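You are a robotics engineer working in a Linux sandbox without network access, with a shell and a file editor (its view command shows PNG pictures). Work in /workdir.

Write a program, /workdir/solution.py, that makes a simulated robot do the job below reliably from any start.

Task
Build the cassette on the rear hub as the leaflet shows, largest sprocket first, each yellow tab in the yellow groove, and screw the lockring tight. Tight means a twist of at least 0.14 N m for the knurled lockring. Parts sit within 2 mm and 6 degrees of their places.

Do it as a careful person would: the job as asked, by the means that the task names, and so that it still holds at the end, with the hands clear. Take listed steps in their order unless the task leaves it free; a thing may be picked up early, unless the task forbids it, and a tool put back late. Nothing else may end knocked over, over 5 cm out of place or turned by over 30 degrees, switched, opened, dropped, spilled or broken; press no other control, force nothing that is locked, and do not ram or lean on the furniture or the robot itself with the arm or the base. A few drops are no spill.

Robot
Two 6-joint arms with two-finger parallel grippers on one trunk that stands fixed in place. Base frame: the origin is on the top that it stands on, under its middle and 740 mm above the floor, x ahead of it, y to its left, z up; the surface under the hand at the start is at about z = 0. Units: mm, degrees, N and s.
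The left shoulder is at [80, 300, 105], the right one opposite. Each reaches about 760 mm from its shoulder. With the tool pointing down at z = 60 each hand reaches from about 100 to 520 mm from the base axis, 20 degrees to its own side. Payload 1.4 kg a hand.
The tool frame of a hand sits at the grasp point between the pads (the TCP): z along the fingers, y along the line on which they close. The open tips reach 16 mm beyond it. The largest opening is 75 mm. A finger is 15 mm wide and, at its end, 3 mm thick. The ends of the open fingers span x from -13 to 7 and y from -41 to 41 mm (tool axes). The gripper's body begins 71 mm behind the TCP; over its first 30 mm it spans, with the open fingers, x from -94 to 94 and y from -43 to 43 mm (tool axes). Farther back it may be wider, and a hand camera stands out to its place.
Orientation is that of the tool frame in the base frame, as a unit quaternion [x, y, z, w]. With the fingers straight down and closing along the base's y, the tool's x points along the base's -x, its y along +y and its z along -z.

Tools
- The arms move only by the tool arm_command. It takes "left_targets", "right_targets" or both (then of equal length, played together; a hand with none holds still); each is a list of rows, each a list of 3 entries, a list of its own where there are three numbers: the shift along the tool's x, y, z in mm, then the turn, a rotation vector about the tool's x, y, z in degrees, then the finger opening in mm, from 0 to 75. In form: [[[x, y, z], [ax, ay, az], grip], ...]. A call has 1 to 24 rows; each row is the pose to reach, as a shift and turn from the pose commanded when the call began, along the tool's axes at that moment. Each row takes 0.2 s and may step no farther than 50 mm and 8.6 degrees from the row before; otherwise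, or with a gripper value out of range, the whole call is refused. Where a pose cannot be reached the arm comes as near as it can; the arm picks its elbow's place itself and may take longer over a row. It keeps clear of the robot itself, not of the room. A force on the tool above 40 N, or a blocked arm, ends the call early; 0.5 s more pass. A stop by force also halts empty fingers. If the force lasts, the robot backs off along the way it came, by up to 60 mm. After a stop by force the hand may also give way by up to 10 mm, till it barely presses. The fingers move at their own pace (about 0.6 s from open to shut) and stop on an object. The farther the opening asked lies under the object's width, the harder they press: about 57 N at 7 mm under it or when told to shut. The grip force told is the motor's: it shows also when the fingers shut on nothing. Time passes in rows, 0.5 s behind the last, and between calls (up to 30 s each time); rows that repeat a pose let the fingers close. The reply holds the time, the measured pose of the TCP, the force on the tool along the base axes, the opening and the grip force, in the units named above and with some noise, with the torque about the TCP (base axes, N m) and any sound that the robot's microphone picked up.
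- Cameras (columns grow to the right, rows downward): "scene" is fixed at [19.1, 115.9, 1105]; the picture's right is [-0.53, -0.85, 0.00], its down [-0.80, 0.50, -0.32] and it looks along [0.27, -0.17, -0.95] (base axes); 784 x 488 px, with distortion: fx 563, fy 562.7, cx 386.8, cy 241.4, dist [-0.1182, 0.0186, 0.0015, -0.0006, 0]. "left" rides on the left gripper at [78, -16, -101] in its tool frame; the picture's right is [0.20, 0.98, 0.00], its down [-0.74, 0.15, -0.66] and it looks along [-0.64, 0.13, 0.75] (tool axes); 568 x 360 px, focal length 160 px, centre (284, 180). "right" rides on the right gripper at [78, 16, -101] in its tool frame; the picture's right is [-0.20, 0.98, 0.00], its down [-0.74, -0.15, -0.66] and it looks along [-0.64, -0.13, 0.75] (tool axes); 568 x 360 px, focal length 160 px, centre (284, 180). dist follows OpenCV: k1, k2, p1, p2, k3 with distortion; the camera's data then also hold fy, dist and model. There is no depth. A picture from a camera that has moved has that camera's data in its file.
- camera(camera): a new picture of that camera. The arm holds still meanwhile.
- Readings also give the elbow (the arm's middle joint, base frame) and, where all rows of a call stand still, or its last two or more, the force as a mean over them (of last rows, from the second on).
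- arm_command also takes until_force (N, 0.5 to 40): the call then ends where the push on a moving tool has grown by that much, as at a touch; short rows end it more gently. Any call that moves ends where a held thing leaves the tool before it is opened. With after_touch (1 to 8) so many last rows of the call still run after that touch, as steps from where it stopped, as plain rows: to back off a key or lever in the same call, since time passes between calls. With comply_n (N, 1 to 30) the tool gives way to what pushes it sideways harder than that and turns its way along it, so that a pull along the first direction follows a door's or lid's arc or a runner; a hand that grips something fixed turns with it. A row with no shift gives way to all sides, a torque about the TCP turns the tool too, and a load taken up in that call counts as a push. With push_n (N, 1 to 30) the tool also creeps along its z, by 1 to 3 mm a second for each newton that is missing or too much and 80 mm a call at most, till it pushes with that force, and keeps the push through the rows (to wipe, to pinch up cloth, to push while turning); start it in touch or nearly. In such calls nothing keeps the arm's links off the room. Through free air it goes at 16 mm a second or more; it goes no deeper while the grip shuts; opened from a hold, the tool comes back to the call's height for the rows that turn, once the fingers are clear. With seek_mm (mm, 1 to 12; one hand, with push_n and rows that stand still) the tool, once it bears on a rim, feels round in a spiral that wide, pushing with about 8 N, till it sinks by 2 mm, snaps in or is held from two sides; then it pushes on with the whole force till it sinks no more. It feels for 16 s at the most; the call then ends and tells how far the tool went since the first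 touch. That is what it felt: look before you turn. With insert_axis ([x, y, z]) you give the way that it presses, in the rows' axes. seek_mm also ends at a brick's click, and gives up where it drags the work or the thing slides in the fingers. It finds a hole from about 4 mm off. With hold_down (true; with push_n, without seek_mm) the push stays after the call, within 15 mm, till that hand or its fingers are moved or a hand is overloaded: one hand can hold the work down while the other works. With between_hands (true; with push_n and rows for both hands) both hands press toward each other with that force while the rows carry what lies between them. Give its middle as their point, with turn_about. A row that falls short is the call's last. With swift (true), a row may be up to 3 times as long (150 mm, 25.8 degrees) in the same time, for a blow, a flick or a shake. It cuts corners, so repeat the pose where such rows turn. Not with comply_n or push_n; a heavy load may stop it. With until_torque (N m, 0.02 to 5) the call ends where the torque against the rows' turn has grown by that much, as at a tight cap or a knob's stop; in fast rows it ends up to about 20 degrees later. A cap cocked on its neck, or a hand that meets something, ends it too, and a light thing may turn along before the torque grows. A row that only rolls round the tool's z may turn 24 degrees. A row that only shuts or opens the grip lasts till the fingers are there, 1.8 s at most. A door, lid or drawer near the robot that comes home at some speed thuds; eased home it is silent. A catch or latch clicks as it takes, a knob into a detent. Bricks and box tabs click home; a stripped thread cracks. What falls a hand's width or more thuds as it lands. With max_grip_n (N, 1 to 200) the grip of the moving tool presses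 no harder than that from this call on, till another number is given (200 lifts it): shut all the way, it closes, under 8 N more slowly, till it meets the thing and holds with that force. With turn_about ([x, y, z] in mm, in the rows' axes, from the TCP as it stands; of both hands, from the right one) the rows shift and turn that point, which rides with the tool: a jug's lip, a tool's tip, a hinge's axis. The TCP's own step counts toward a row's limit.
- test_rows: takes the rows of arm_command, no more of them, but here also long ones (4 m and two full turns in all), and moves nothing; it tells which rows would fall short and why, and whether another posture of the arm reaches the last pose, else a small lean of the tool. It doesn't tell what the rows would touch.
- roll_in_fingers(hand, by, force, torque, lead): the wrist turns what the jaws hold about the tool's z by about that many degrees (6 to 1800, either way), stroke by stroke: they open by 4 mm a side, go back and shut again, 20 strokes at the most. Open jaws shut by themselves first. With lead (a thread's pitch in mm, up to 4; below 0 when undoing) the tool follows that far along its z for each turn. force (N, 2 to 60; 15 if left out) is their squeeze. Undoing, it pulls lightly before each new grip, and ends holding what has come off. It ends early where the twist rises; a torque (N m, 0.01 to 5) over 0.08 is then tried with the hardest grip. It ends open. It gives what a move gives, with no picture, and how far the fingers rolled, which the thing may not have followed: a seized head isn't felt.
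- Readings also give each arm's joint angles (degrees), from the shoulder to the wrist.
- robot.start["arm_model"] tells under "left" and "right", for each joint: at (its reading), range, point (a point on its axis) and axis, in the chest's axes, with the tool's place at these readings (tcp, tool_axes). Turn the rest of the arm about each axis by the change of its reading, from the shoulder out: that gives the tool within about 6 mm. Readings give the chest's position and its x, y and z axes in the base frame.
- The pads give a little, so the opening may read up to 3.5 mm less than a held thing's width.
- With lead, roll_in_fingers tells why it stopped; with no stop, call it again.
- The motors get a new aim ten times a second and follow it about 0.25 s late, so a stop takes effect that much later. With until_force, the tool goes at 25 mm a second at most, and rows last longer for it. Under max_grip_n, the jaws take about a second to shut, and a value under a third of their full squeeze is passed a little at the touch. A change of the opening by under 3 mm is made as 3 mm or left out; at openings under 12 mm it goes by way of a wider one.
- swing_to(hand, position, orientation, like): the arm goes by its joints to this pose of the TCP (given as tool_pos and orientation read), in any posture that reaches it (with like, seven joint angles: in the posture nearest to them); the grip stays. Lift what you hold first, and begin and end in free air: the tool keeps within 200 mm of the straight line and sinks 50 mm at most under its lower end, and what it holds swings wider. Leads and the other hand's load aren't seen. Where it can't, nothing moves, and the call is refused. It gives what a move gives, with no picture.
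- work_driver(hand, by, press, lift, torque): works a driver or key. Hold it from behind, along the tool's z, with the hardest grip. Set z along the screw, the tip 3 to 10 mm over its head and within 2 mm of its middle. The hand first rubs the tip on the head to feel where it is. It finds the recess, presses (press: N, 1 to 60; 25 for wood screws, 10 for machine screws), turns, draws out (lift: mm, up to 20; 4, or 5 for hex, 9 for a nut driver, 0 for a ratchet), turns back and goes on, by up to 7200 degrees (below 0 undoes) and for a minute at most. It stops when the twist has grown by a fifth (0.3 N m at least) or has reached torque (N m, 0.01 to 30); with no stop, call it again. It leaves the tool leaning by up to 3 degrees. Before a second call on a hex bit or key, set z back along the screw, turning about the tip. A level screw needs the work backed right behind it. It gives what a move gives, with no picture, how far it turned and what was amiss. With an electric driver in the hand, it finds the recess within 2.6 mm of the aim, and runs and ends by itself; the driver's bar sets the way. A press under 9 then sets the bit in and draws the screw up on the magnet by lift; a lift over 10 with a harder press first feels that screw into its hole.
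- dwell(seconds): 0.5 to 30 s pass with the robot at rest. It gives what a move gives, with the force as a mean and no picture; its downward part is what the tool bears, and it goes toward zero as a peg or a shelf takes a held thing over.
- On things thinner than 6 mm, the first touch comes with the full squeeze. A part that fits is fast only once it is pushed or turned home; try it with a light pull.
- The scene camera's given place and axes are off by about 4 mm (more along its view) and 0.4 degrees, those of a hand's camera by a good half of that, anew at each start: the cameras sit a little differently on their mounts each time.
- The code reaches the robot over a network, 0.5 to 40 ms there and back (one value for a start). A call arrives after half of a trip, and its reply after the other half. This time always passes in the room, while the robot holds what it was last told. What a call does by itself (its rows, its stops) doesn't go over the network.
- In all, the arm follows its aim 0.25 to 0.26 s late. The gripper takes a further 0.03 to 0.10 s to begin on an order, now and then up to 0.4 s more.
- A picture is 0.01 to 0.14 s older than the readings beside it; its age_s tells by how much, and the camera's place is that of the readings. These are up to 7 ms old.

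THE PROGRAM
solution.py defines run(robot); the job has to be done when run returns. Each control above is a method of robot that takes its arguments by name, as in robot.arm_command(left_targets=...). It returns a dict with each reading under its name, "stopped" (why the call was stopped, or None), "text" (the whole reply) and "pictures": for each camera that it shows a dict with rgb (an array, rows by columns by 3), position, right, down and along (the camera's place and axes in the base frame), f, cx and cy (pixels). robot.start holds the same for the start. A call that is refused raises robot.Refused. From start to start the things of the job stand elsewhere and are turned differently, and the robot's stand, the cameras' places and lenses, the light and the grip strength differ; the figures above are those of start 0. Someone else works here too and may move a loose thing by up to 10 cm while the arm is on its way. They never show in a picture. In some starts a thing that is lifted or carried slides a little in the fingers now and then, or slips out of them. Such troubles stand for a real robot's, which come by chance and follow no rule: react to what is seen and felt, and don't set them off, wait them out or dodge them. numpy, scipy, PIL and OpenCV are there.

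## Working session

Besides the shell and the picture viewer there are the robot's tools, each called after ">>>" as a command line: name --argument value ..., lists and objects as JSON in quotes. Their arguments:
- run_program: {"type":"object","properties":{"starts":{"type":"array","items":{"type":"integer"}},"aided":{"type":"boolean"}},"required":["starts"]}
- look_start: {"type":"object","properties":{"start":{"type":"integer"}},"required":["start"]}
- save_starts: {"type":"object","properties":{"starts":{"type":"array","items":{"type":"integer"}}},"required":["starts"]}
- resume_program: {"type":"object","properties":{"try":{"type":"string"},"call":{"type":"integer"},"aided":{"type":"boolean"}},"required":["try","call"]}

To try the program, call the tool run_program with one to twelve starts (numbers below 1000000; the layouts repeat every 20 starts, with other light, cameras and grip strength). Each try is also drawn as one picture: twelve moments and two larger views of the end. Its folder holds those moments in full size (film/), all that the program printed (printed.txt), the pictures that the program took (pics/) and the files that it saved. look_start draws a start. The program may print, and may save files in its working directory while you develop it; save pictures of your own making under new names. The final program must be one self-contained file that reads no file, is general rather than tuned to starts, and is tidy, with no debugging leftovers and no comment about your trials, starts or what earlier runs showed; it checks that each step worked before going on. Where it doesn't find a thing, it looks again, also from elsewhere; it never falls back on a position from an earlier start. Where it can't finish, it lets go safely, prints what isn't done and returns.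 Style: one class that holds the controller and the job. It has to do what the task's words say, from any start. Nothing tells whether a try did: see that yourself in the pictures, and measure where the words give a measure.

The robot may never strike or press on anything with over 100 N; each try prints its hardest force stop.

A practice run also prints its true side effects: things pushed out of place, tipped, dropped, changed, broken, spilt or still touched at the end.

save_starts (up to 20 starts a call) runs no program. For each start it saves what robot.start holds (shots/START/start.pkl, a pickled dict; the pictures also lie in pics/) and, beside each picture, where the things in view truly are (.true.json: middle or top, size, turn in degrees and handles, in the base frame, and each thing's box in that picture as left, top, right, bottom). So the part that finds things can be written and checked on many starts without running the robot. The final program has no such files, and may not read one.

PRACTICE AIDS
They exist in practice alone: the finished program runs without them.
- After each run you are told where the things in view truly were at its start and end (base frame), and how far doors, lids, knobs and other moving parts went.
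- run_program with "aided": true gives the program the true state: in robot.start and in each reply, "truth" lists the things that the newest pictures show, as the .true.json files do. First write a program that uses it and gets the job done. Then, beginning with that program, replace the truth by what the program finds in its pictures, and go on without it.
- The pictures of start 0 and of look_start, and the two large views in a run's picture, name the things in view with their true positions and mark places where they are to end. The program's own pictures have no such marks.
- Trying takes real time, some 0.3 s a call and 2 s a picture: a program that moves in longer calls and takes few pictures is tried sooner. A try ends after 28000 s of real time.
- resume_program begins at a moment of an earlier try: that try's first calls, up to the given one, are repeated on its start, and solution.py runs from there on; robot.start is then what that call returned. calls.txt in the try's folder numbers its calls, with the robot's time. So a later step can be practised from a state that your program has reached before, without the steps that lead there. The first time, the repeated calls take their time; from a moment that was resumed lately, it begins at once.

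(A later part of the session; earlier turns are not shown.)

View /workdir/tmp/a.png

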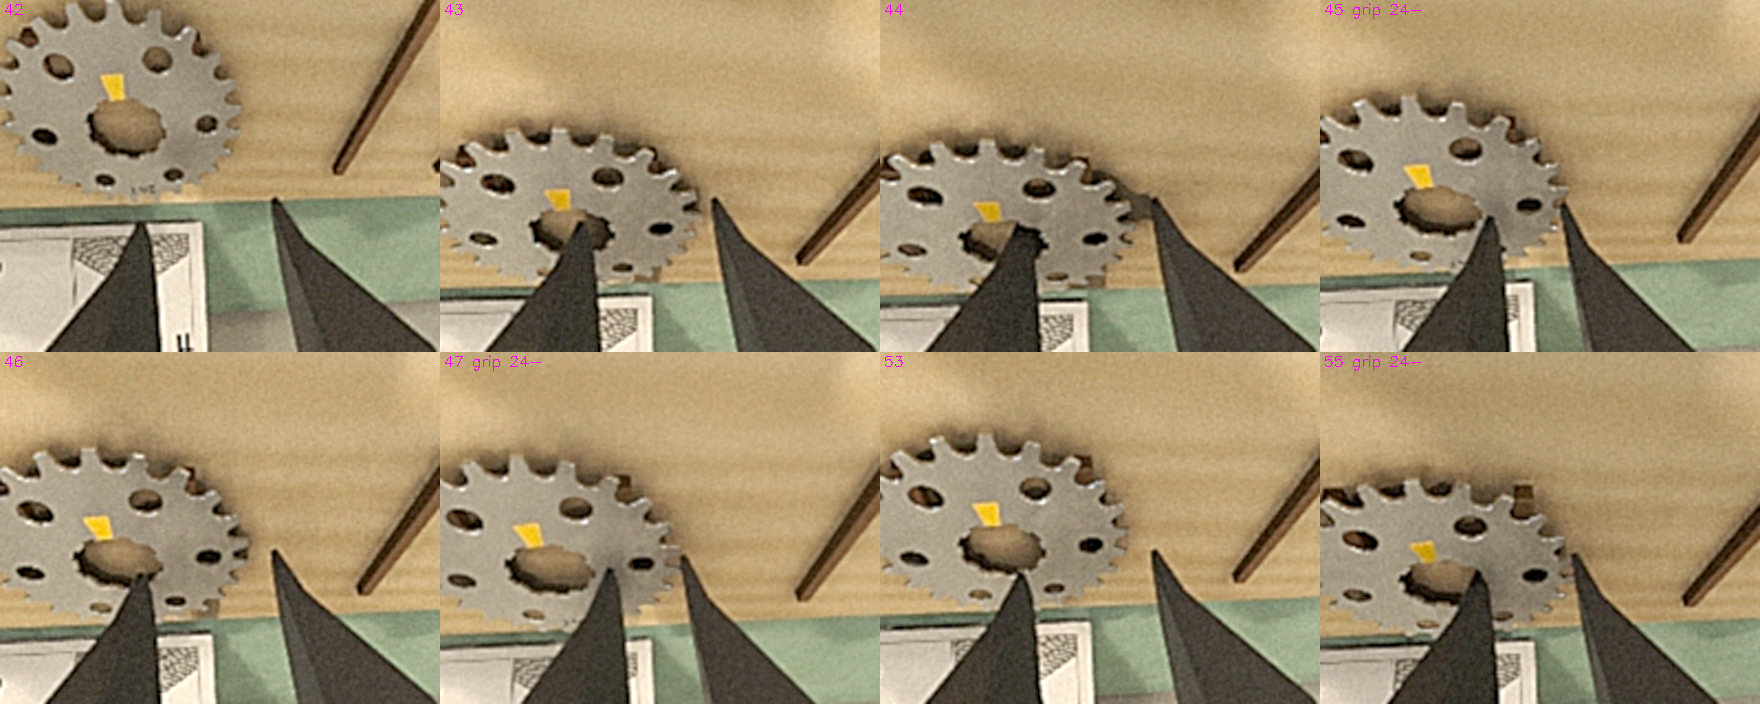

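```bash
cd /workdir && wc -l src/*.py && cat src/vis.py
```

```text
   178 src/arm.py
    21 src/dbg.py
    99 src/dev.py
    13 src/hook.py
   818 src/job.py
   321 src/vis.py
    27 src/x1.py
    23 src/x10.py
    18 src/x11.py
    16 src/x2.py
    18 src/x3.py
    29 src/x4.py
    18 src/x5.py
    22 src/x6.py
    25 src/x7.py
    20 src/x8.py
    23 src/x9.py
    63 src/xlib.py
     8 src/y1.py
    11 src/y10.py
    26 src/y11.py
    19 src/y12.py
    44 src/y13.py
    29 src/y14.py
     5 src/y2.py
    19 src/y3.py
    17 src/y4.py
    19 src/y5.py
    16 src/y6.py
    31 src/y7.py
    15 src/y8.py
    41 src/y9.py
  2052 total
from itertools import product

import cv2
import numpy as np
from numpy.linalg import inv, norm
from scipy.spatial.transform import Rotation


class Bag:
    def __init__(self, **fields):
        vars(self).update(fields)


# Poses are 4 x 4 matrices, in mm and degrees.


def rvec(M):
    return np.degrees(Rotation.from_matrix(M[:3, :3]).as_rotvec())


def pose(x=0, y=0, z=0, ax=0, ay=0, az=0):
    M = np.eye(4)
    M[:3, :3], M[:3, 3] = cv2.Rodrigues(np.radians(np.array([ax, ay, az], float)))[0], (x, y, z)
    return M


def six(M):
    return np.r_[M[:3, 3], rvec(M)]


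def apply(M, P):
    return np.asarray(P) @ M[:3, :3].T + M[:3, 3]


def gap(goal, M):
    """From M to the goal: shift and turn along the base's axes."""
    return np.r_[goal[:3, 3] - M[:3, 3], rvec(goal @ inv(M))]


def nudged(M, step):
    return pose(*M[:3, 3] + step[:3], *step[3:]) @ pose(0, 0, 0, *rvec(M))


def bearing(v):
    return np.degrees(np.arctan2(v[1], v[0]))


def yaw_of(M):
    return bearing([M[0, 0] + M[1, 1], M[1, 0] - M[0, 1]])


def tilt_of(M):
    return np.degrees(np.arccos(np.clip(M[2, 2], -1, 1)))


def wrap(a, period=360):
    return (a + period / 2) % period - period / 2


def spread(*sigmas):
    return np.diag(np.square(np.array(sigmas, float)))


# Edge models. A row holds a point, its outward normal, its tangent, the height of the wall under it,
# weights on log RGB that give more inside the edge than outside, and a weight on mere brightness steps.
# A part's origin is the middle of its top face, with x towards its yellow tab.

METAL, YELLOW, RED, BLUE = (-1, 0, 1, .5), (.5, .5, -1, 0), (1, -1, 0, 0), (-1, 0, 1, 0)
DARK, LIGHT = (-.33, -.33, -.33, 0), (.33, .33, .33, 0)


def arc(r, angles, colour=DARK, x=0, z=0, out=1, wall=0):
    a = np.radians(angles)
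    N = np.c_[np.cos(a), np.sin(a), 0 * a]
    return np.c_[N * r + [x, 0, z], out * N, np.cross([0, 0, 1], N), np.tile([wall, *colour], (len(a), 1))]


def circle(r, n, colour=DARK, **more):
    return arc(r, np.arange(n) * 360 / n, colour, **more)


def line(a, b, n, normal, colour, wall=0):
    a, b = np.array(a, float), np.array(b, float)
    P = a + (b - a) * ((np.arange(n) + .5) / n)[:, None]
    return np.c_[P, np.tile([*normal, *(b - a) / norm(b - a), wall, *colour], (n, 1))]


def moved(M, model):
    R = M[:3, :3].T
    return np.c_[apply(M, model[:, :3]), model[:, 3:6] @ R, model[:, 6:9] @ R, model[:, 9:]]


def sprocket(teeth, thick):
    pitch = 6.4 / np.sin(np.pi / teeth)
    notch = arc(4, [115, 148, 180, 212, 245], METAL, x=pitch, out=-1, wall=1.8)
    rows = [moved(pose(az=90 + k * 360 / teeth), notch) for k in range(teeth)]
    rows += [moved(pose(az=90 + 180 / teeth), circle(pitch + 2.3, teeth, METAL, wall=1.8)),
             *(arc(r, np.r_[first:330:40] + a, METAL, out=-1, wall=1.8) for r, first in ((16.1, 40), (17.4, 60)) for a in (-4, 4))]
    if teeth >= 20:
        hole = circle(min(5.2, pitch - 36.3), 10, METAL, x=pitch - 13.3, out=-1, wall=1.8)
        rows += [moved(pose(az=a), hole) for a in range(30, 360, 60)]
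    rows += [moved(pose(az=9 * s), line((17, 0, 0), (min(26, pitch - 5), 0, 0), 5, (0, s, 0), YELLOW)) for s in (-1, 1)]
    return Bag(name=f'{teeth}-tooth sprocket', kind='sprocket', radius=pitch + 2, thick=thick, rest=16 + thick,
               edges=np.vstack(rows), colour=METAL, probes=[(pitch - 5.5, pitch + 4.5), (19.5, 12)])


def spacer():
    edges = np.vstack([circle(20.25, 60, RED, wall=2.5), circle(17.7, 60, RED, out=-1, wall=2.5)])
    return Bag(name='spacer', kind='spacer', radius=20.25, thick=2.5, rest=18.5, edges=edges, colour=RED,
               probes=[(19, 24), (19, 14)])


def lockring():
    edges = np.vstack([circle(19.2, 72, BLUE, wall=6.5), circle(8.6, 24, BLUE, out=-1, wall=6.5)])
    return Bag(name='lockring', kind='lockring', radius=19.2, thick=6.5, rest=20.7, edges=edges, colour=(-.4, 0, .4, 0),
               probes=[(15, 25), (15, 25), (14, 3)])


def hub():
    """The origin is the top of the splines, with x towards the yellow groove."""
    side = line((59.75, -56, -121.3), (59.75, 56, -121.3), 24, (1, 0, 0), BLUE, wall=8.7)
    rows = [moved(pose(az=a), side) for a in (90, 180, 270)] + [side[[0, 1, 2, -3, -2, -1]]]
    rows += [line((15.8, 3.9 * s, -35), (15.8, 3.9 * s, -1), 12, (0, s, 0), YELLOW) for s in (-1, 1)]
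    rows += [line((r, -2.8, z), (r, 2.8, z), 8, (0, 0, s), YELLOW) for r, z, s in ((15, .3, 1), (15.8, -36.6, -1))]
    return Bag(name='hub', kind='hub', radius=85, thick=121.3, rest=140.8, edges=np.vstack(rows), colour=(-.4, .1, .3, 0),
               probes=[(54, 88), (45, 88)])


def finger_corners(width, side):
    corners = [(6.2, 0, 15), (-5.6, 0, 14.3), (-36.4, 0, -28.4), (7.4, 2.2, 14.5), (8.9, 6.3, -14.5), (9.8, 21.6, -53.9)]
    return (np.array(corners) + [0, width / 2, 0]) * [1, side, 1]


def finger_edges(width):
    rows = []
    for s in (-1, 1):
        near, far, back, outer, knee, root = finger_corners(width, s)
        rows += [line(near, far, 4, (0, -s, 0), DARK), line(far, back, 16, (0, -s, 0), DARK), line(near, outer, 2, (1, 0, 1), DARK),
                 line(outer, knee, 10, (0, s, 0), DARK), line(knee, root, 14, (0, s, 0), DARK)]
    return np.vstack(rows)


# Pictures.


def sharpened(image):
    """The picture with the edges of a blurred camera steepened to those of a sharp one."""
    detail = image - cv2.GaussianBlur(image, (0, 0), 1.3)
    for amount in np.arange(0, 3, .4):
        sharp = (image + amount * detail).clip(0, 255)
        fine, coarse = (np.hypot(*np.gradient(cv2.GaussianBlur(sharp.mean(2), (0, 0), s))) for s in (.5, 1.5))
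        edges = (coarse > np.percentile(coarse, 97)) & (coarse >= .97 * cv2.dilate(coarse, np.ones((3, 3))))
        if np.median(cv2.dilate(fine, np.ones((2, 2)))[edges] / coarse[edges]) > 2.1:
            break
    return sharp


def make_view(picture):
    image = sharpened(picture['rgb'].astype(np.float32))
    axes = np.array([picture['right'], picture['down'], picture['along']], float).T
    return Bag(image=image, log=np.log(cv2.GaussianBlur(image, (0, 0), .6) + 12), free=np.ones(image.shape[:2], np.float32),
               f=picture['f'], c=np.array([picture['cx'], picture['cy']]) - .5, pose=pose(*picture['position'], *rvec(axes)))


def project(view, P):
    return P[..., :2] / np.maximum(P[..., 2:], 1) * view.f + view.c


def sample(image, uv, how=cv2.INTER_LINEAR):
    uv = uv.clip(-9999, 9999).astype(np.float32)
    return cv2.remap(image, uv[..., 0], uv[..., 1], how)


def patch(view, points, margin):
    """The part of the picture that these points (camera frame) span, widened or narrowed by a margin."""
    mask = np.zeros(view.free.shape, np.uint8)
    hull = cv2.convexHull(project(view, points).clip(-3000, 3000).round().astype(np.int32))
    cv2.fillConvexPoly(mask, hull, 1)
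    return cv2.polylines(mask, [hull], True, int(margin > 0), 2 * abs(margin)) > 0


def outline(view, M, model):
    """The model's visible edge points, their pixels and their normals in the picture."""
    P = model[:, :3].copy()
    P[:, 2] -= model[:, 9] * (((inv(M)[:3, 3] - P) * model[:, 3:6]).sum(1) > 0)
    uv = project(view, apply(M, P))
    t = project(view, apply(M, P + .1 * model[:, 6:9])) - uv
    n = np.c_[t[:, 1], -t[:, 0]] / (norm(t, axis=1)[:, None] + 1e-12)
    n *= np.sign(((project(view, apply(M, P + .1 * model[:, 3:6])) - uv) * n).sum(1))[:, None]
    return P, uv, n


def contrast_of(step, model):
    """How much a step in log RGB across each edge looks like that edge."""
    return np.maximum((step * model[..., 10:13]).sum(-1), model[..., 13] * abs(step.mean(-1)) - (model[..., 13] == 0) - .03)


def score(view, Ms, model, reach=1.3):
    """For each pose: the share of the unhidden edges that show their contrast."""
    P, _, n = outline(view, Ms[0], model)
    uv = project(view, P @ Ms[:, :3, :3].transpose(0, 2, 1) + Ms[:, None, :3, 3])
    inner, outer = uv - reach * n, uv + reach * n
    contrast = contrast_of(sample(view.log, inner) - sample(view.log, outer), model)
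    free = sample(view.free, inner) * sample(view.free, outer) > .99
    return ((4 * contrast).clip(-1, 1) * free).sum(1) / np.maximum(free.sum(1), .35 * len(model))


def refine(view, M, model, guess, cov):
    """Pull the pose M (camera frame) onto the picture's edges; cov tells how far from the guess it may lie."""
    prior, swell = np.diag([0.] * 6 + [6]), 0
    prior[:6, :6] = inv(cov)
    for r in (3, 2, 1.5, 1.2, 1.2):
        P, uv, n = outline(view, M, model)
        s = np.arange(-r - 1, r + 1.01, .25)
        along = uv[:, None] + (s + swell)[None, :, None] * n[:, None]
        tone, colour = sample(view.log, along), sample(view.image, along, cv2.INTER_CUBIC)
        contrast = contrast_of(tone[:, :-8] - tone[:, 8:], model[:, None])
        slope, s = norm(colour[:, 2:-6] - colour[:, 6:-2], axis=2), s[4:-4]
        merit = contrast.clip(0, .3) * (np.sqrt(slope) if r < 2.5 else 1) * np.exp(-.5 * (s / (1.5 * r)) ** 2)
        k = merit.argmax(1)
        away = abs(s - s[k][:, None])
        peak = np.maximum(merit - .6 * merit.max(1)[:, None], 0) * (away < 1.3) + 1e-9 * (away == 0)
        found = uv + (peak @ s / peak.sum(1) + swell)[:, None] * n
        trust = (contrast[np.arange(len(k)), k] / .2).clip(0, 1) ** 2 * (k > 0) * (k < len(s) - 1)
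        trust *= sample(view.free, along).min(1) > .99
        for _ in range(3):
            C = apply(M, P)
            depth, nf = np.maximum(C[:, 2:], 1), n * view.f
            miss = ((project(view, C) - found) * n).sum(1) + swell
            grad = np.c_[nf, -(nf * C[:, :2] / depth).sum(1)] / depth @ M[:3, :3]
            J = np.c_[grad, np.radians(np.cross(P, grad)), np.ones(len(P))]
            w = 2 * trust / (1 + (3 * miss / r) ** 2)
            H = J.T @ (J * w[:, None]) + prior
            x = -np.linalg.solve(H, J.T @ (w * miss) + prior @ np.r_[six(inv(guess) @ M), swell])
            M, swell = M @ pose(*x[:6]), swell + x[6]
    step = six(inv(guess) @ M)
    return Bag(M=M, cov=inv(H)[:6, :6], step=step, surprise=step @ prior[:6, :6] @ step, swell=swell,
               score=score(view, M[None], model)[0], rms=np.sqrt(w @ miss ** 2 / max(w.sum(), 1e-6)))


def search(view, guess, model, cov):
    """The best fit of the model near the guess (camera frame)."""
    pixels = np.sqrt(np.trace(cov[:3, :3]) + np.trace(cov[3:, 3:]) / 4) * view.f / norm(guess[:3, 3])
    if pixels < 1.2:
        return refine(view, guess, model, guess, cov)
    random, x, tries = np.random.default_rng(0), np.zeros((1, 6)), int(np.clip(40 * pixels ** 2, 200, 5000))
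    for scale, n, reach in ((1.3, tries, 2.2), (.3, tries // 3, 1.6)):
        x = np.vstack([x, x[random.integers(len(x), size=n)] + scale * random.normal(size=(n, 6)) @ np.linalg.cholesky(cov).T])
        steps = np.tile(np.eye(4), (len(x), 1, 1))
        steps[:, :3, :3], steps[:, :3, 3] = Rotation.from_rotvec(x[:, 3:], degrees=True).as_matrix(), x[:, :3]
        x = x[np.argsort(-score(view, guess @ steps, model[::1 + len(model) // 130], reach))[:8]]
    return max((refine(view, guess @ pose(*step), model, guess, cov) for step in x[:3]), key=lambda fit: fit.score - fit.surprise / 150)


def tab_angle(view, M):
    """At which angle the sprocket at M (camera frame) shows its yellow tab, or None."""
    uv = project(view, apply(M, [circle(r, 180)[:, :3] for r in (18.3, 19.3)]))
    yellow = sample(view.log, uv).mean(0) @ YELLOW[:3]
    free = sample(view.free, uv).min(0) > .99
    yellow = np.where(free, yellow - np.median(yellow[free]), np.nan) if free.any() else free * np.nan
    bump = np.nan_to_num(sum(np.roll(yellow, k) * (1 if abs(k) < 5 else -.6) for k in range(-10, 11)) / 9)
    return wrap(2 * bump.argmax()) if bump.max() > .2 else None


def candidates(view, thing, count, far):
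    """Level poses, nearer than x = far, where the picture shows a round patch of the thing's size and colour."""
    cell, height = 1.5, min(thing.rest, 20)
    X, Y = np.meshgrid(np.arange(40, 640, cell), view.pose[1, 3] + np.arange(-400, 400, cell), indexing='ij')
    P = apply(inv(view.pose), np.dstack([X, Y, X * 0 + height]))
    uv = project(view, P)
    tint = sample(view.log, uv) @ np.float32(thing.colour[:3])
    free = (sample(view.free, uv) > .99) & (P[..., 2] > 20) & (norm(P, axis=2) < (600 if thing.kind == 'hub' else 330))
    total, known = np.zeros_like(tint), np.zeros_like(tint)
    for radii, way in product(thing.probes, circle(1, 20)[:, :2]):
        inner, outer = (tuple(-(r * way / cell).round().astype(int)) for r in radii)
        both = np.roll(free, inner, (0, 1)) & np.roll(free, outer, (0, 1))
        total += (4 * (np.roll(tint, inner, (0, 1)) - np.roll(tint, outer, (0, 1)))).clip(-1, 1) * both
        known += both
    merit, poses = cv2.GaussianBlur(total / np.maximum(known, 15 * len(thing.probes)), (0, 0), .7) * (X < far), []
    while len(poses) < count and merit.max() > .3:
        k = np.unravel_index(merit.argmax(), merit.shape)
        merit[np.hypot(X - X[k], Y - Y[k]) < 25] = 0
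        poses.append(pose(X[k], Y[k], thing.rest))
    return poses


def fallen(view, thing, M):
    """Poses along the line of sight to M in which the part lies on the table or on the board, flat or propped up."""
    eye = view.pose[:3, 3]
    for floor, tilt, a in [(0, 0, 0), (BOARD, 0, 0), *product([BOARD], (7, 14, 21), range(0, 360, 45))]:
        z = floor + min(thing.rest - BOARD, 2 * thing.thick if thing.kind == 'lockring' else thing.thick) + thing.radius * np.sin(np.radians(tilt))
        yield pose(*eye + (M[:3, 3] - eye) * (z - eye[2]) / (M[2, 3] - eye[2]), az=a) @ pose(ay=tilt) @ pose(az=-a)


def identify(view, thing, M, loose):
    """Fit the thing at a candidate's place; the score is low unless its outline and its yellow mark agree too."""
    guess = inv(view.pose) @ M
    ray = np.r_[inv(guess)[:3, 3], 0, 0, 0]
    if thing.kind == 'hub':
        plate = thing.edges[thing.edges[:, 10] < 0]
        guess = max((guess @ pose(x, y, az=a) for x, y, a in product(*[range(-12, 13, 6)] * 2, range(0, 90, 4))),
                    key=lambda T: score(view, T[None], plate, 3)[0])
        guess = search(view, guess @ pose(z=-121), moved(pose(z=121), plate), spread(4, 4, 6, 3, 3, 3)).M @ pose(z=121)
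        if thing.last is not None:
            turn = 90 * round(yaw_of(inv(view.pose @ guess) @ thing.last) / 90)
            return search(view, guess @ pose(az=turn), plate, spread(3, 3, 3, 1, 1, 1))
        fits = [search(view, guess @ pose(az=a), thing.edges, spread(3, 3, 3, 1, 1, 1)) for a in range(0, 360, 90)]
        for fit in fits:
            fit.score = min(fit.score, score(view, fit.M[None], thing.edges[len(plate):])[0] + .1)
        return max(fits, key=lambda fit: fit.score)
    if thing.kind == 'sprocket':
        guess = guess @ pose(az=tab_angle(view, guess) or 0)
        ray = np.r_[inv(guess)[:3, 3], 0, 0, 0]
    fit = search(view, guess, thing.edges, spread(2, 2, loose, loose, loose, 2.5) + 1e-4 * np.outer(ray, ray))
    fit.score = min(fit.score, score(view, fit.M[None], thing.edges[:len(thing.edges) // 2], 1)[0])
    if thing.kind == 'sprocket':
        angle = tab_angle(view, fit.M)
        fit.score *= angle is not None and abs(angle) < 6
    else:
        fit.score -= .12
    return fit
```

```bash
cd /workdir && sed -n 1,420p src/job.py
```

```text
# The arms.

JOINTS = [0, 1, 3, 4, 5, 6]
FRICTION = (.3, .75, .55, .42, .38, .42)  # degrees by which a moving joint trails its aim
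PLAY = np.array([.17, 0, 0, 0, 0, 0])  # degrees by which a link can lie off its motor, either way
MARGIN = np.array([5, 5, 6, 6, 8, 8])  # degrees that a plan keeps from the joints' limits
STIFFNESS = np.array([1.3, 1.3, 1.3, .45, .3, .18])  # N m per degree that a joint lies off its aim
SCATTER = np.array([.16, .12, .4, .16, .14, .14])  # degrees by which a moved joint misses
TIP = pose(6.8, 0, 15)  # the fingers' lowest corner when the hand leans back
BODY = np.array([(x, y, z) for x in (-94, -45, 0, 45, 94) for y in (-50, 0, 50) for z in (-71, -120)])
BOARD, CRUISE = 9, 185  # heights of the board, and of the fingertips on their way
SHOULDER, CAP = -35.7, 7.3  # heights over the top of the splines: where the first sprocket lies, and the axle's bright cap
THREAD_START, THREAD_END = 14.8, 8.3  # and the lockring's top when it is set on, and when it is home
TIGHT = .42  # N m on the wrist's motor: the twist that is asked for, the wrist's friction and a reserve
PATIENCE = 700  # seconds for one part


def forward(arm, q, part=np.eye(4)):
    """The pose of the tool (or of a part in it) at the joint angles q, and its change per degree of each joint."""
    M, axes, points = np.eye(4), [], []
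    for axis, point, angle in zip(arm.axes, arm.points, q - arm.rest):
        axes.append(M[:3, :3] @ axis)
        points.append(apply(M, point))
        turn = pose(0, 0, 0, *axis * angle)
        turn[:3, 3] = point - turn[:3, :3] @ point
        M = M @ turn
    M = M @ arm.flange @ part
    return M, np.vstack([np.radians(np.cross(axes, M[:3, 3] - np.array(points))).T, np.array(axes).T])


def solve(arm, goal, q, margin=2, offset=0):
    """Joint angles for a pose of the tool, and by how much they miss it. Out of reach, the hand leans further."""
    weight, low, high = np.array([1, 1, 1, .7, .7, .7]), arm.limits[:, 0] + margin, arm.limits[:, 1] - margin
    for _ in range(30):
        M, J = forward(arm, q + offset, TIP)
        miss, J = gap(goal @ TIP, M) * weight, J * weight[:, None]
        step = np.linalg.solve(J.T @ J + .001 * np.eye(6), J.T @ miss)
        J = J * ~((q <= low) & (step < 0) | (q >= high) & (step > 0))
        step = np.linalg.solve(J.T @ J + .001 * np.eye(6), J.T @ miss)
        before, q = q, np.clip(q + step / max(1, abs(step).max() / 20), low, high)
        if abs(q - before).max() < .01:
            break
    return q, norm(miss)


def between(A, B, t):
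    M = A @ pose(0, 0, 0, *rvec(inv(A) @ B) * t)
    M[:3, 3] = A[:3, 3] + (B[:3, 3] - A[:3, 3]) * t
    return M


def chain(keys, step, turn):
    """Poses along the straight lines from key to key."""
    poses = []
    for A, B in zip(keys, keys[1:]):
        way = gap(B, A)
        n = int(max(norm(way[:3]) / step, norm(way[3:]) / turn)) + 1
        poses += [between(A, B, k / n) for k in range(1, n + 1)]
    return poses


def hand(lean, x=0, y=0, z=0):
    """The tool's pose with the fingertips at this place, the camera towards +x and the hand leaning that way."""
    return pose(x, y, z, ay=lean) @ pose(ax=180) @ inv(TIP)


def raised(M, height):
    return pose(z=max(0, height - (M @ TIP)[2, 3])) @ M


class Trouble(Exception):
    """A step did not work."""


class Cassette:
    def __init__(self, robot):
        self.robot, self.hub, self.parts, self.stack = robot, hub(), [], []
        for teeth in range(28, 14, -2):
            self.parts += [sprocket(teeth, 1.8), spacer()]
        self.parts += [sprocket(14, 1.8), sprocket(12, 4.3), lockring()]
        self.things = [self.hub] + self.parts
        self.arms = [self.make_arm(side, robot.start) for side in ('left', 'right')]
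        for k, item in enumerate(self.arms + self.things):
            item.slot, item.M, item.last, item.home, item.tried = slice(6 * k, 6 * k + 6), None, None, None, []
        self.doubt = np.zeros((6 * k + 6, 6 * k + 6))
        for arm in self.arms:
            joints = inv(forward(arm, arm.q)[1])
            self.doubt[arm.slot, arm.slot] = joints @ spread(5, 5, 5, 3, 3, 3) @ joints.T

    # Moving.

    def make_arm(self, side, start):
        model, chest = start['arm_model'][side], pose(*start['chest position'])
        axes = np.array(model['axis'])[JOINTS]
        arm = Bag(side=side, axes=axes / norm(axes, axis=1)[:, None], points=apply(chest, model['point'])[JOINTS],
                  rest=np.array(model['at'])[JOINTS], limits=np.array(model['range'])[JOINTS],
                  flange=chest @ pose(*model['tcp'], *rvec(np.array(model['tool_axes']).T)), offset=np.zeros(6), grip=75,
                  held=None, lag=np.c_[np.zeros(6), FRICTION], lag_doubt=np.tile(spread(.3, .15), (6, 1, 1)))
        arm.limits[2, 0] = 42  # a straighter elbow follows its aim badly
        arm.q = arm.rest
        self.read(arm, start)
        arm.aim = arm.motors
        view = make_view(start['pictures'][side])
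        tool = inv(view.pose) @ self.tool(arm)
        arm.mount = inv(search(view, tool, finger_edges(arm.width), spread(4, 4, 4, .3, .3, .3)).M)
        return arm

    def read(self, arm, reply):
        side = arm.side
        told = pose(*reply[side + '_tool_pos'], *Rotation.from_quat(reply[side + '_orientation']).as_rotvec(degrees=True))
        arm.motors = solve(arm, told, np.array(reply[side + '_joint angles'])[JOINTS], -30)[0]
        arm.q = np.clip(arm.q, arm.motors - PLAY, arm.motors + PLAY)
        arm.width, self.clock = reply[side + '_width'], reply['clock']

    def tool(self, arm):
        """Where the tool is believed to be."""
        return forward(arm, arm.q + arm.offset)[0]

    def command(self, arm, aims, **options):
        origin, before = inv(forward(arm, arm.aim)[0]), arm.q
        rows = [six(origin @ forward(arm, aim)[0]).tolist() for aim in aims]
        reply = self.robot.arm_command(**{arm.side + '_targets': [[row[:3], row[3:], arm.grip] for row in rows]}, **options)
        for aim in aims:
            arm.q = np.clip(arm.q, aim - arm.lag @ [1, 1] - PLAY, aim - arm.lag @ [1, -1] + PLAY)
        self.read(arm, reply)
        cut = reply['stopped'] or 'out of reach' in reply['text']
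        arm.aim = arm.motors if cut else aims[-1]
        travel = abs(arm.q - before)
        self.loosen(arm, *.01 + .04 * travel + np.minimum(travel, [.15, 0, 0, 0, .15, .15]))
        arm.lag_doubt += spread(.025 + .008 * travel.max(), .01 + .004 * travel.max())
        if cut:
            arm.lag[:, 0], arm.lag_doubt[:, 0, 0] = 0, .5
        if arm.held and arm.width < arm.held_width - 4:
            arm.held.last, arm.held = self.tool(arm) @ arm.hold, None
            raise Trouble('it slipped out of the fingers')
        return not cut

    def play(self, arm, path, free=True, **options):
        """Follow a list of joint angles; False if stopped. A moving joint is led by what its friction holds it back,
        and a still one is aimed at the middle of its friction, where it stays put."""
        aims, mark, way = [arm.aim], arm.q, np.zeros(6)
        for q in path:
            moving = abs(q - mark) > .02
            way, mark = np.where(moving, np.sign(q - mark), way), np.where(moving, q, mark)
            if not free:
                way = np.clip((q - arm.q) / .15, -1, 1)
            aim = q + arm.lag[:, 0] + (arm.lag[:, 1] + PLAY) * way + (arm.motors - arm.q) * (1 - abs(way))
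            aim = np.clip(aim, arm.limits[:, 0] + .3, arm.limits[:, 1] - .3)
            step = gap(forward(arm, aim)[0], forward(arm, aims[-1])[0])
            aims += list(np.linspace(aims[-1], aim, int(max(norm(step[:3]) / 42, norm(step[3:]) / 7.5)) + 2)[1:])
        for k in range(1, len(aims), 24):
            if not self.command(arm, aims[k:k + 24], **options):
                return False
        for j in np.flatnonzero(way * free):
            h = np.array([1, way[j]])
            gain = arm.lag_doubt[j] @ h / (h @ arm.lag_doubt[j] @ h + SCATTER[j] ** 2)
            arm.lag[j] += gain * np.clip(q[j] + PLAY[j] * way[j] - arm.motors[j], -.7, .7)
            arm.lag_doubt[j] -= np.outer(gain, h @ arm.lag_doubt[j])
        return True

    def follow(self, arm, goals, **options):
        path = [arm.q]
        for goal in goals:
            path.append(solve(arm, goal, path[-1], offset=arm.offset)[0])
        return self.play(arm, path[1:], **options)

    def go(self, arm, *goals, step=30, **options):
        """Move the tool along straight lines, easing off at the end."""
        poses = chain([self.tool(arm), *goals], step, 6)
        if step > 6:
            poses[-1:] = [between(([self.tool(arm)] + poses)[-2], poses[-1], t) for t in (.65, .9, 1)]
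        return self.follow(arm, poses, **options)

    def travel(self, arm, goal):
        """Move the tool over the hub's height to the goal."""
        here = self.tool(arm)
        direct = all(self.clearance(M) > 40 for M in chain([here, goal], 20, 10)) and not arm.held
        low = max((here @ TIP)[2, 3], (goal @ TIP)[2, 3], 60)
        return self.go(arm, *(raised(M, low if direct else CRUISE) for M in (here, goal)), goal)

    def settle(self, arm, goal, part, within):
        """Bring a part (pose in the tool) within these bounds of the goal, by those joints that are worth their scatter."""
        axes, resting = np.kron(np.eye(2), goal[:3, :3].T) / np.array(within)[:, None], False
        for tries in range(20):
            M, J = forward(arm, arm.q + arm.offset, part)
            miss, J = axes @ gap(goal, M), axes @ J
            best, step = .8 * miss @ miss, None
            for use in product((0, 1), repeat=6):
                K = J * use
                x = np.linalg.solve(K.T @ K + .05 * np.eye(6), K.T @ miss)
                cost = norm(miss - K @ x) ** 2 + norm(.4 * SCATTER * K) ** 2
                if cost < best:
                    best, step = cost, x
            if abs(miss).max() < 1 + tries / 25 or step is None or abs(step).max() > 5:
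                if resting:
                    break
                resting = self.play(arm, [arm.q])
            else:
                resting = not self.play(arm, [arm.q + step * share for share in (.2, .6, 1)])

    def jaws(self, arm, opening, force=200):
        arm.grip, arm.held = float(np.clip(opening, 0, 75)), None
        self.command(arm, [arm.aim] * (6 if opening < arm.width else 4), max_grip_n=force)

    def post(self, arm, x, y, z, lean=0):
        return pose(x, y, az=bearing(arm.points[0, :2] - (x, y))) @ hand(lean, z=z)

    def park(self, arm):
        goal = self.post(arm, arm.points[0, 0] + 170, arm.points[0, 1] * 1.35, CRUISE)
        if norm(gap(goal, self.tool(arm))[:3]) > 40:
            self.travel(arm, goal)

    def clearance(self, tool):
        """How far the hand keeps from the hub and its sprockets."""
        points = apply(tool, np.vstack([BODY, finger_corners(60, 1), finger_corners(60, -1)]))
        if self.hub.M is None:
            return points[:, 2].min() - 130
        x, y, z = apply(inv(self.hub.M), points).T
        return np.maximum(np.hypot(x, y) - 60, z - 9).min()

    # Seeing. One Kalman filter holds the joints' unknown offsets and the poses of all things.

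    def loosen(self, item, *sigmas):
        self.doubt[item.slot, item.slot] += spread(*sigmas)

    def put(self, thing, M, *sigmas, like=None):
        """Believe that the thing is at M, either on its own or fixed to another thing."""
        thing.M = M
        self.doubt[thing.slot] = self.doubt[like.slot] if like else 0
        self.doubt[:, thing.slot] = self.doubt[:, like.slot] if like else 0
        self.loosen(thing, *sigmas)

    def lose(self, *things):
        for thing in things:
            thing.last, thing.M = thing.M, None

    def on_hub(self, part):
        return part.M is not None and part is not self.hub and part.M[2, 3] > 90

    def in_sight(self, view, thing):
        """The thing's edges that neither the hub nor what is on it hides."""
        rows, eye = thing.edges, view.pose[:3, 3]
        if thing is self.hub:
            front = bearing(apply(inv(thing.M), eye))
            flanges = [arc(29.5, front + np.r_[45:131:12, -45:-131:-12], z=z, wall=2.2) for z in (-41.4, -94.1)]
            rows = np.vstack([rows, *flanges, arc(8.5, front + np.arange(-84, 85, 6), LIGHT, z=CAP)])
        if self.hub.M is None:
            return rows
        points, eye = apply(inv(self.hub.M) @ thing.M, rows[:, :3]), apply(inv(self.hub.M), eye)
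        seen = np.ones(len(rows), bool)
        discs = [(17, z - 3) for z in range(-120, 4, 4)] + [(29.5, -44), (29.5, -97)]
        for r, z in discs + [(part.radius, part.M[2, 3] - self.hub.M[2, 3]) for part in self.parts if part is not thing and self.on_hub(part)]:
            t = ((z - points[:, 2]) / (eye[2] - points[:, 2]))[:, None]
            inside = norm(points[:, :2] * (1 - t) + t * eye[:2], axis=1) < r + 1
            seen &= ~inside | (points[:, 2] > z - .5) | (r == 17) & (rows[:, 12] == YELLOW[2]) & (thing is self.hub)
        return rows[seen]

    def worth(self, view, thing):
        """About how much the picture can tell of the thing."""
        P = apply(inv(view.pose) @ thing.M, self.in_sight(view, thing)[:, :3])
        if len(P) < 20 or (view.pose[2, 3] - thing.M[2, 3]) < .3 * norm(P, axis=1).min():
            return 0
        free = (sample(view.free, project(view, P)[None])[0] > .99) & (P[:, 2] > 20)
        return (free * (100 / norm(P, axis=1)) ** 2).sum() * (free.sum() > (25 if thing in self.stack else .3 * len(thing.edges)))

    def locate(self, arm, view, thing, start=None, least=.5):
        """Fit the thing in the picture and correct all beliefs by it; None if it is not where it should be."""
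        guess, edges = inv(view.pose) @ thing.M, self.in_sight(view, thing)
        H = np.zeros((6, len(self.doubt)))
        H[:, arm.slot], H[:, thing.slot] = -forward(arm, arm.q + arm.offset, inv(self.tool(arm)) @ thing.M)[1], np.eye(6)
        H = np.kron(np.eye(2), thing.M[:3, :3].T) @ H
        ray = np.r_[inv(guess)[:3, 3], 0, 0, 0]
        S = H @ self.doubt @ H.T + .003 ** 2 * np.outer(ray, ray) + spread(*[.001 * norm(ray)] * 3, .2, .2, .2)
        fit = search(view, guess, edges, S) if start is None else refine(view, start, edges, guess, S)
        self.note('fit', thing, fit)
        if fit.score < least or fit.surprise > 40:
            return None
        gain = self.doubt @ H.T @ inv(S)
        self.doubt -= gain @ (S - fit.cov) @ gain.T
        for _ in range(1 + (norm(fit.step) > 3)):
            change = gain @ six(inv(thing.M) @ view.pose @ fit.M)
            for item in self.arms:
                item.offset = item.offset + change[item.slot]
            for item in self.things:
                item.M = None if item.M is None else nudged(item.M, change[item.slot])
            view.pose = self.tool(arm) @ arm.mount
        return fit

    def look(self, arm, target=None):
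        """Take a picture and fit what the hand holds, the target and the best landmarks."""
        view = make_view(self.robot.camera(camera=arm.side)['pictures'][arm.side])
        view.pose, view.found, camera = self.tool(arm) @ arm.mount, [], inv(arm.mount)
        for points in finger_corners(arm.width, 1), finger_corners(arm.width, -1), list(product((-35, 25), (-65, 65), (-55, -110))):
            view.free[patch(view, apply(camera, points), 2)] = 0
        self.note('picture', arm, view)
        if arm.held:
            self.see_held(arm, view)
        covered = [part for k, part in enumerate(self.stack[:-1]) if k and (part.kind == 'spacer' or k < len(self.stack) - 2)]
        worth = {thing: self.worth(view, thing) * (.4 if thing.kind == 'spacer' else 1)
                 for thing in self.things if thing.M is not None and thing not in covered}
        marks = sorted((thing for thing in worth if worth[thing] > 6), key=worth.get, reverse=True)[:6]
        view.found = self.locate_all(arm, view, marks + [target] * (target not in marks + [None]))
        self.note('looked', arm, view)
        return view

    def locate_all(self, arm, view, things):
        """Fit these things one after another. If few agree with the first, which may be a tooth off, begin with another."""
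        def beliefs():
            return self.doubt.copy(), [each.offset for each in self.arms], [thing.M for thing in self.things]

        def believe(doubt, offsets, poses):
            self.doubt, (self.arms[0].offset, self.arms[1].offset) = doubt.copy(), offsets
            view.pose = self.tool(arm) @ arm.mount
            for thing, M in zip(self.things, poses):
                thing.M = M

        before, outcomes = beliefs(), []
        for k in range(min(3, len(things)) or 1):
            believe(*before)
            fits = {thing: fit for thing in things[k:] + things[:k] if (fit := self.locate(arm, view, thing))}
            outcomes.append((sum(fit.score - fit.surprise / 100 for fit in fits.values()), [*fits], beliefs()))
            if len(fits) > .6 * len(things):
                break
        _, found, after = max(outcomes, key=lambda outcome: outcome[0])
        believe(*after)
        return found

    def see_held(self, arm, view):
        """Find the held part between the fingers, also if it has slid."""
        guess, edges, axes = inv(arm.mount) @ arm.hold, arm.held.edges, np.kron(np.eye(2), arm.hold[:3, :3])
        fit, slid = (search(view, guess, edges, axes.T @ cov @ axes) for cov in (spread(.7, .3, .7, 1, 2, 1), spread(4, 1, 4, 3, 8, 5)))
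        self.note('held', arm.held, fit, slid)
        fit = slid if slid.score > fit.score + .06 else fit
        arm.hold, view.hold_score = arm.mount @ fit.M, fit.score
        rim, bore = (apply(fit.M, circle(r, 24, z=-arm.held.thick / 2)[:, :3]) for r in (arm.held.radius + 1, 16))
        view.free[patch(view, rim, 2) & (~patch(view, bore, -1) | (arm.held.kind == 'lockring'))] = 0

    def spot(self, arm, view, things):
        """Search the whole picture for those of these things whose place is not known. A part that has been
        seen before may have fallen since, and then lies lower or aslant."""
        found, lost = [], [thing for thing in things if thing.M is None]
        for thing in {thing.name: thing for thing in lost}.values():
            far = 550 if thing is self.hub else self.hub.M[0, 3] + 150 - thing.radius * (thing.last is None)
            for M in candidates(view, thing, 7 if thing.kind == 'spacer' else 3, far):
                fit = identify(view, thing, M, 1 if view.found else 3)
                found.append((fit.score, thing.name, fit, True))
                if thing.last is not None and thing is not self.hub and fit.score < .9 and self.is_vacant(view, thing, M):
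                    fit = max((identify(view, thing, T, 2.5) for T in fallen(view, thing, M)), key=lambda fit: fit.score)
                    found.append((fit.score - .04, thing.name, fit, False))
                self.note('candidate', thing, M, found[-1][2], 0)
        for merit, name, fit, level in sorted(found, key=lambda entry: -entry[0]):
            thing, M = next((thing for thing in lost if thing.name == name and thing.M is None), None), view.pose @ fit.M
            if thing and merit > .56 and self.is_vacant(view, thing, M):
                z = thing.rest if level else min(thing.rest, BOARD + thing.thick, thing.thick, key=lambda z: abs(z - M[2, 3]))
                if thing.last is None or tilt_of(M) < 2.5 and abs(M[2, 3] - z) < 3:
                    self.put(thing, pose(*M[:2, 3], z, az=yaw_of(M)), 50, 50, .15, .1, .1, 20)
                else:
                    self.put(thing, M, 50, 50, 4, 6, 6, 20)
                if self.locate(arm, view, thing, fit.M):
                    view.found.append(thing)
                    thing.home = thing.M if thing.home is None else thing.home
                    self.note('spotted', thing)
                else:
                    thing.M = None

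    def is_vacant(self, view, thing, M):
        """Whether no known thing shows at this place. A fallen part may overlap another."""
        eye = view.pose[:3, 3]
        for other in self.things:
            if other.M is not None:
                seen = eye + (M[:3, 3] - eye) * ((other.M[2, 3] - eye[2]) / (M[2, 3] - eye[2]) if other.M[2, 3] < 90 else 1)
                room = .8 * max(other.radius, thing.radius) if thing.last is None else 10 if other in view.found else 20
                if norm(other.M[:3, 3] - seen) < room:
                    return False
        return True

    def spot_on_hub(self, view, part, least):
        """Search for the part on the hub: in its place, where it joins the stack, stuck above it, or askew on top."""
        self.put(part, self.hub.M @ pose(z=part.seat), .2, .2, .2, .1, .1, 1, like=self.hub)
        fit = search(view, inv(view.pose) @ part.M, self.in_sight(view, part), spread(.4, .4, 2, 1, 1, 1.5))
        self.note('released', part, fit)
        if fit.score < .65:
            guesses = [pose(z=z) for z in np.arange(part.seat + 5, part.thick, 5)]
            guesses += [pose(az=a) @ pose(t / 4, z=max(part.seat, part.thick) - t / 12, ay=t) @ pose(az=-a)
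                        for t in (4, 14, 24, 34) for a in range(0, 360, 45)]
            other = max((identify(view, part, self.hub.M @ M, 2.5) for M in guesses), key=lambda fit: fit.score)
            self.note('other', other.score, six(inv(self.hub.M) @ view.pose @ other.M))
            fit = other if other.score > max(fit.score, .5) else fit
        off = gap(view.pose @ fit.M, part.M)
        if fit.score < least:
            part.M = None
        elif norm(off[:2]) < 1.2 and off[2] < 1.8 and norm(off[3:5]) < 4:
            self.stack.append(part)
        else:
            self.put(part, view.pose @ fit.M, 1, 1, 1, 2, 2, 2, like=self.hub)

    def peer(self, x, y, height, other=False):
        """Look at a place with the hand on that side, or with the other one."""
        arm, idle = self.arms[::1 if (y > 0) != other else -1]
        goal = self.post(arm, x, y, height)
        self.park(idle)
        self.jaws(arm, 75)
        self.travel(arm, goal if self.clearance(goal) > 25 else raised(goal, CRUISE))
        return arm, self.look(arm)

    def survey(self, wanted, places, height):
        """Look from one place after another until all these things are found."""
        for x, y in places:
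            if any(thing.M is None for thing in wanted):
                self.spot(*self.peer(x, y, height), wanted)

    def find_hub(self):
        self.survey([self.hub], product((300, 230, 370), (-130, 130, -10, -280, 280)), CRUISE)
        if self.hub.M is None:
            raise Trouble('the hub was not found')
        for part in self.stack:
            self.put(part, self.hub.M @ pose(z=part.seat), .2, .2, .2, .1, .1, 1, like=self.hub)
```

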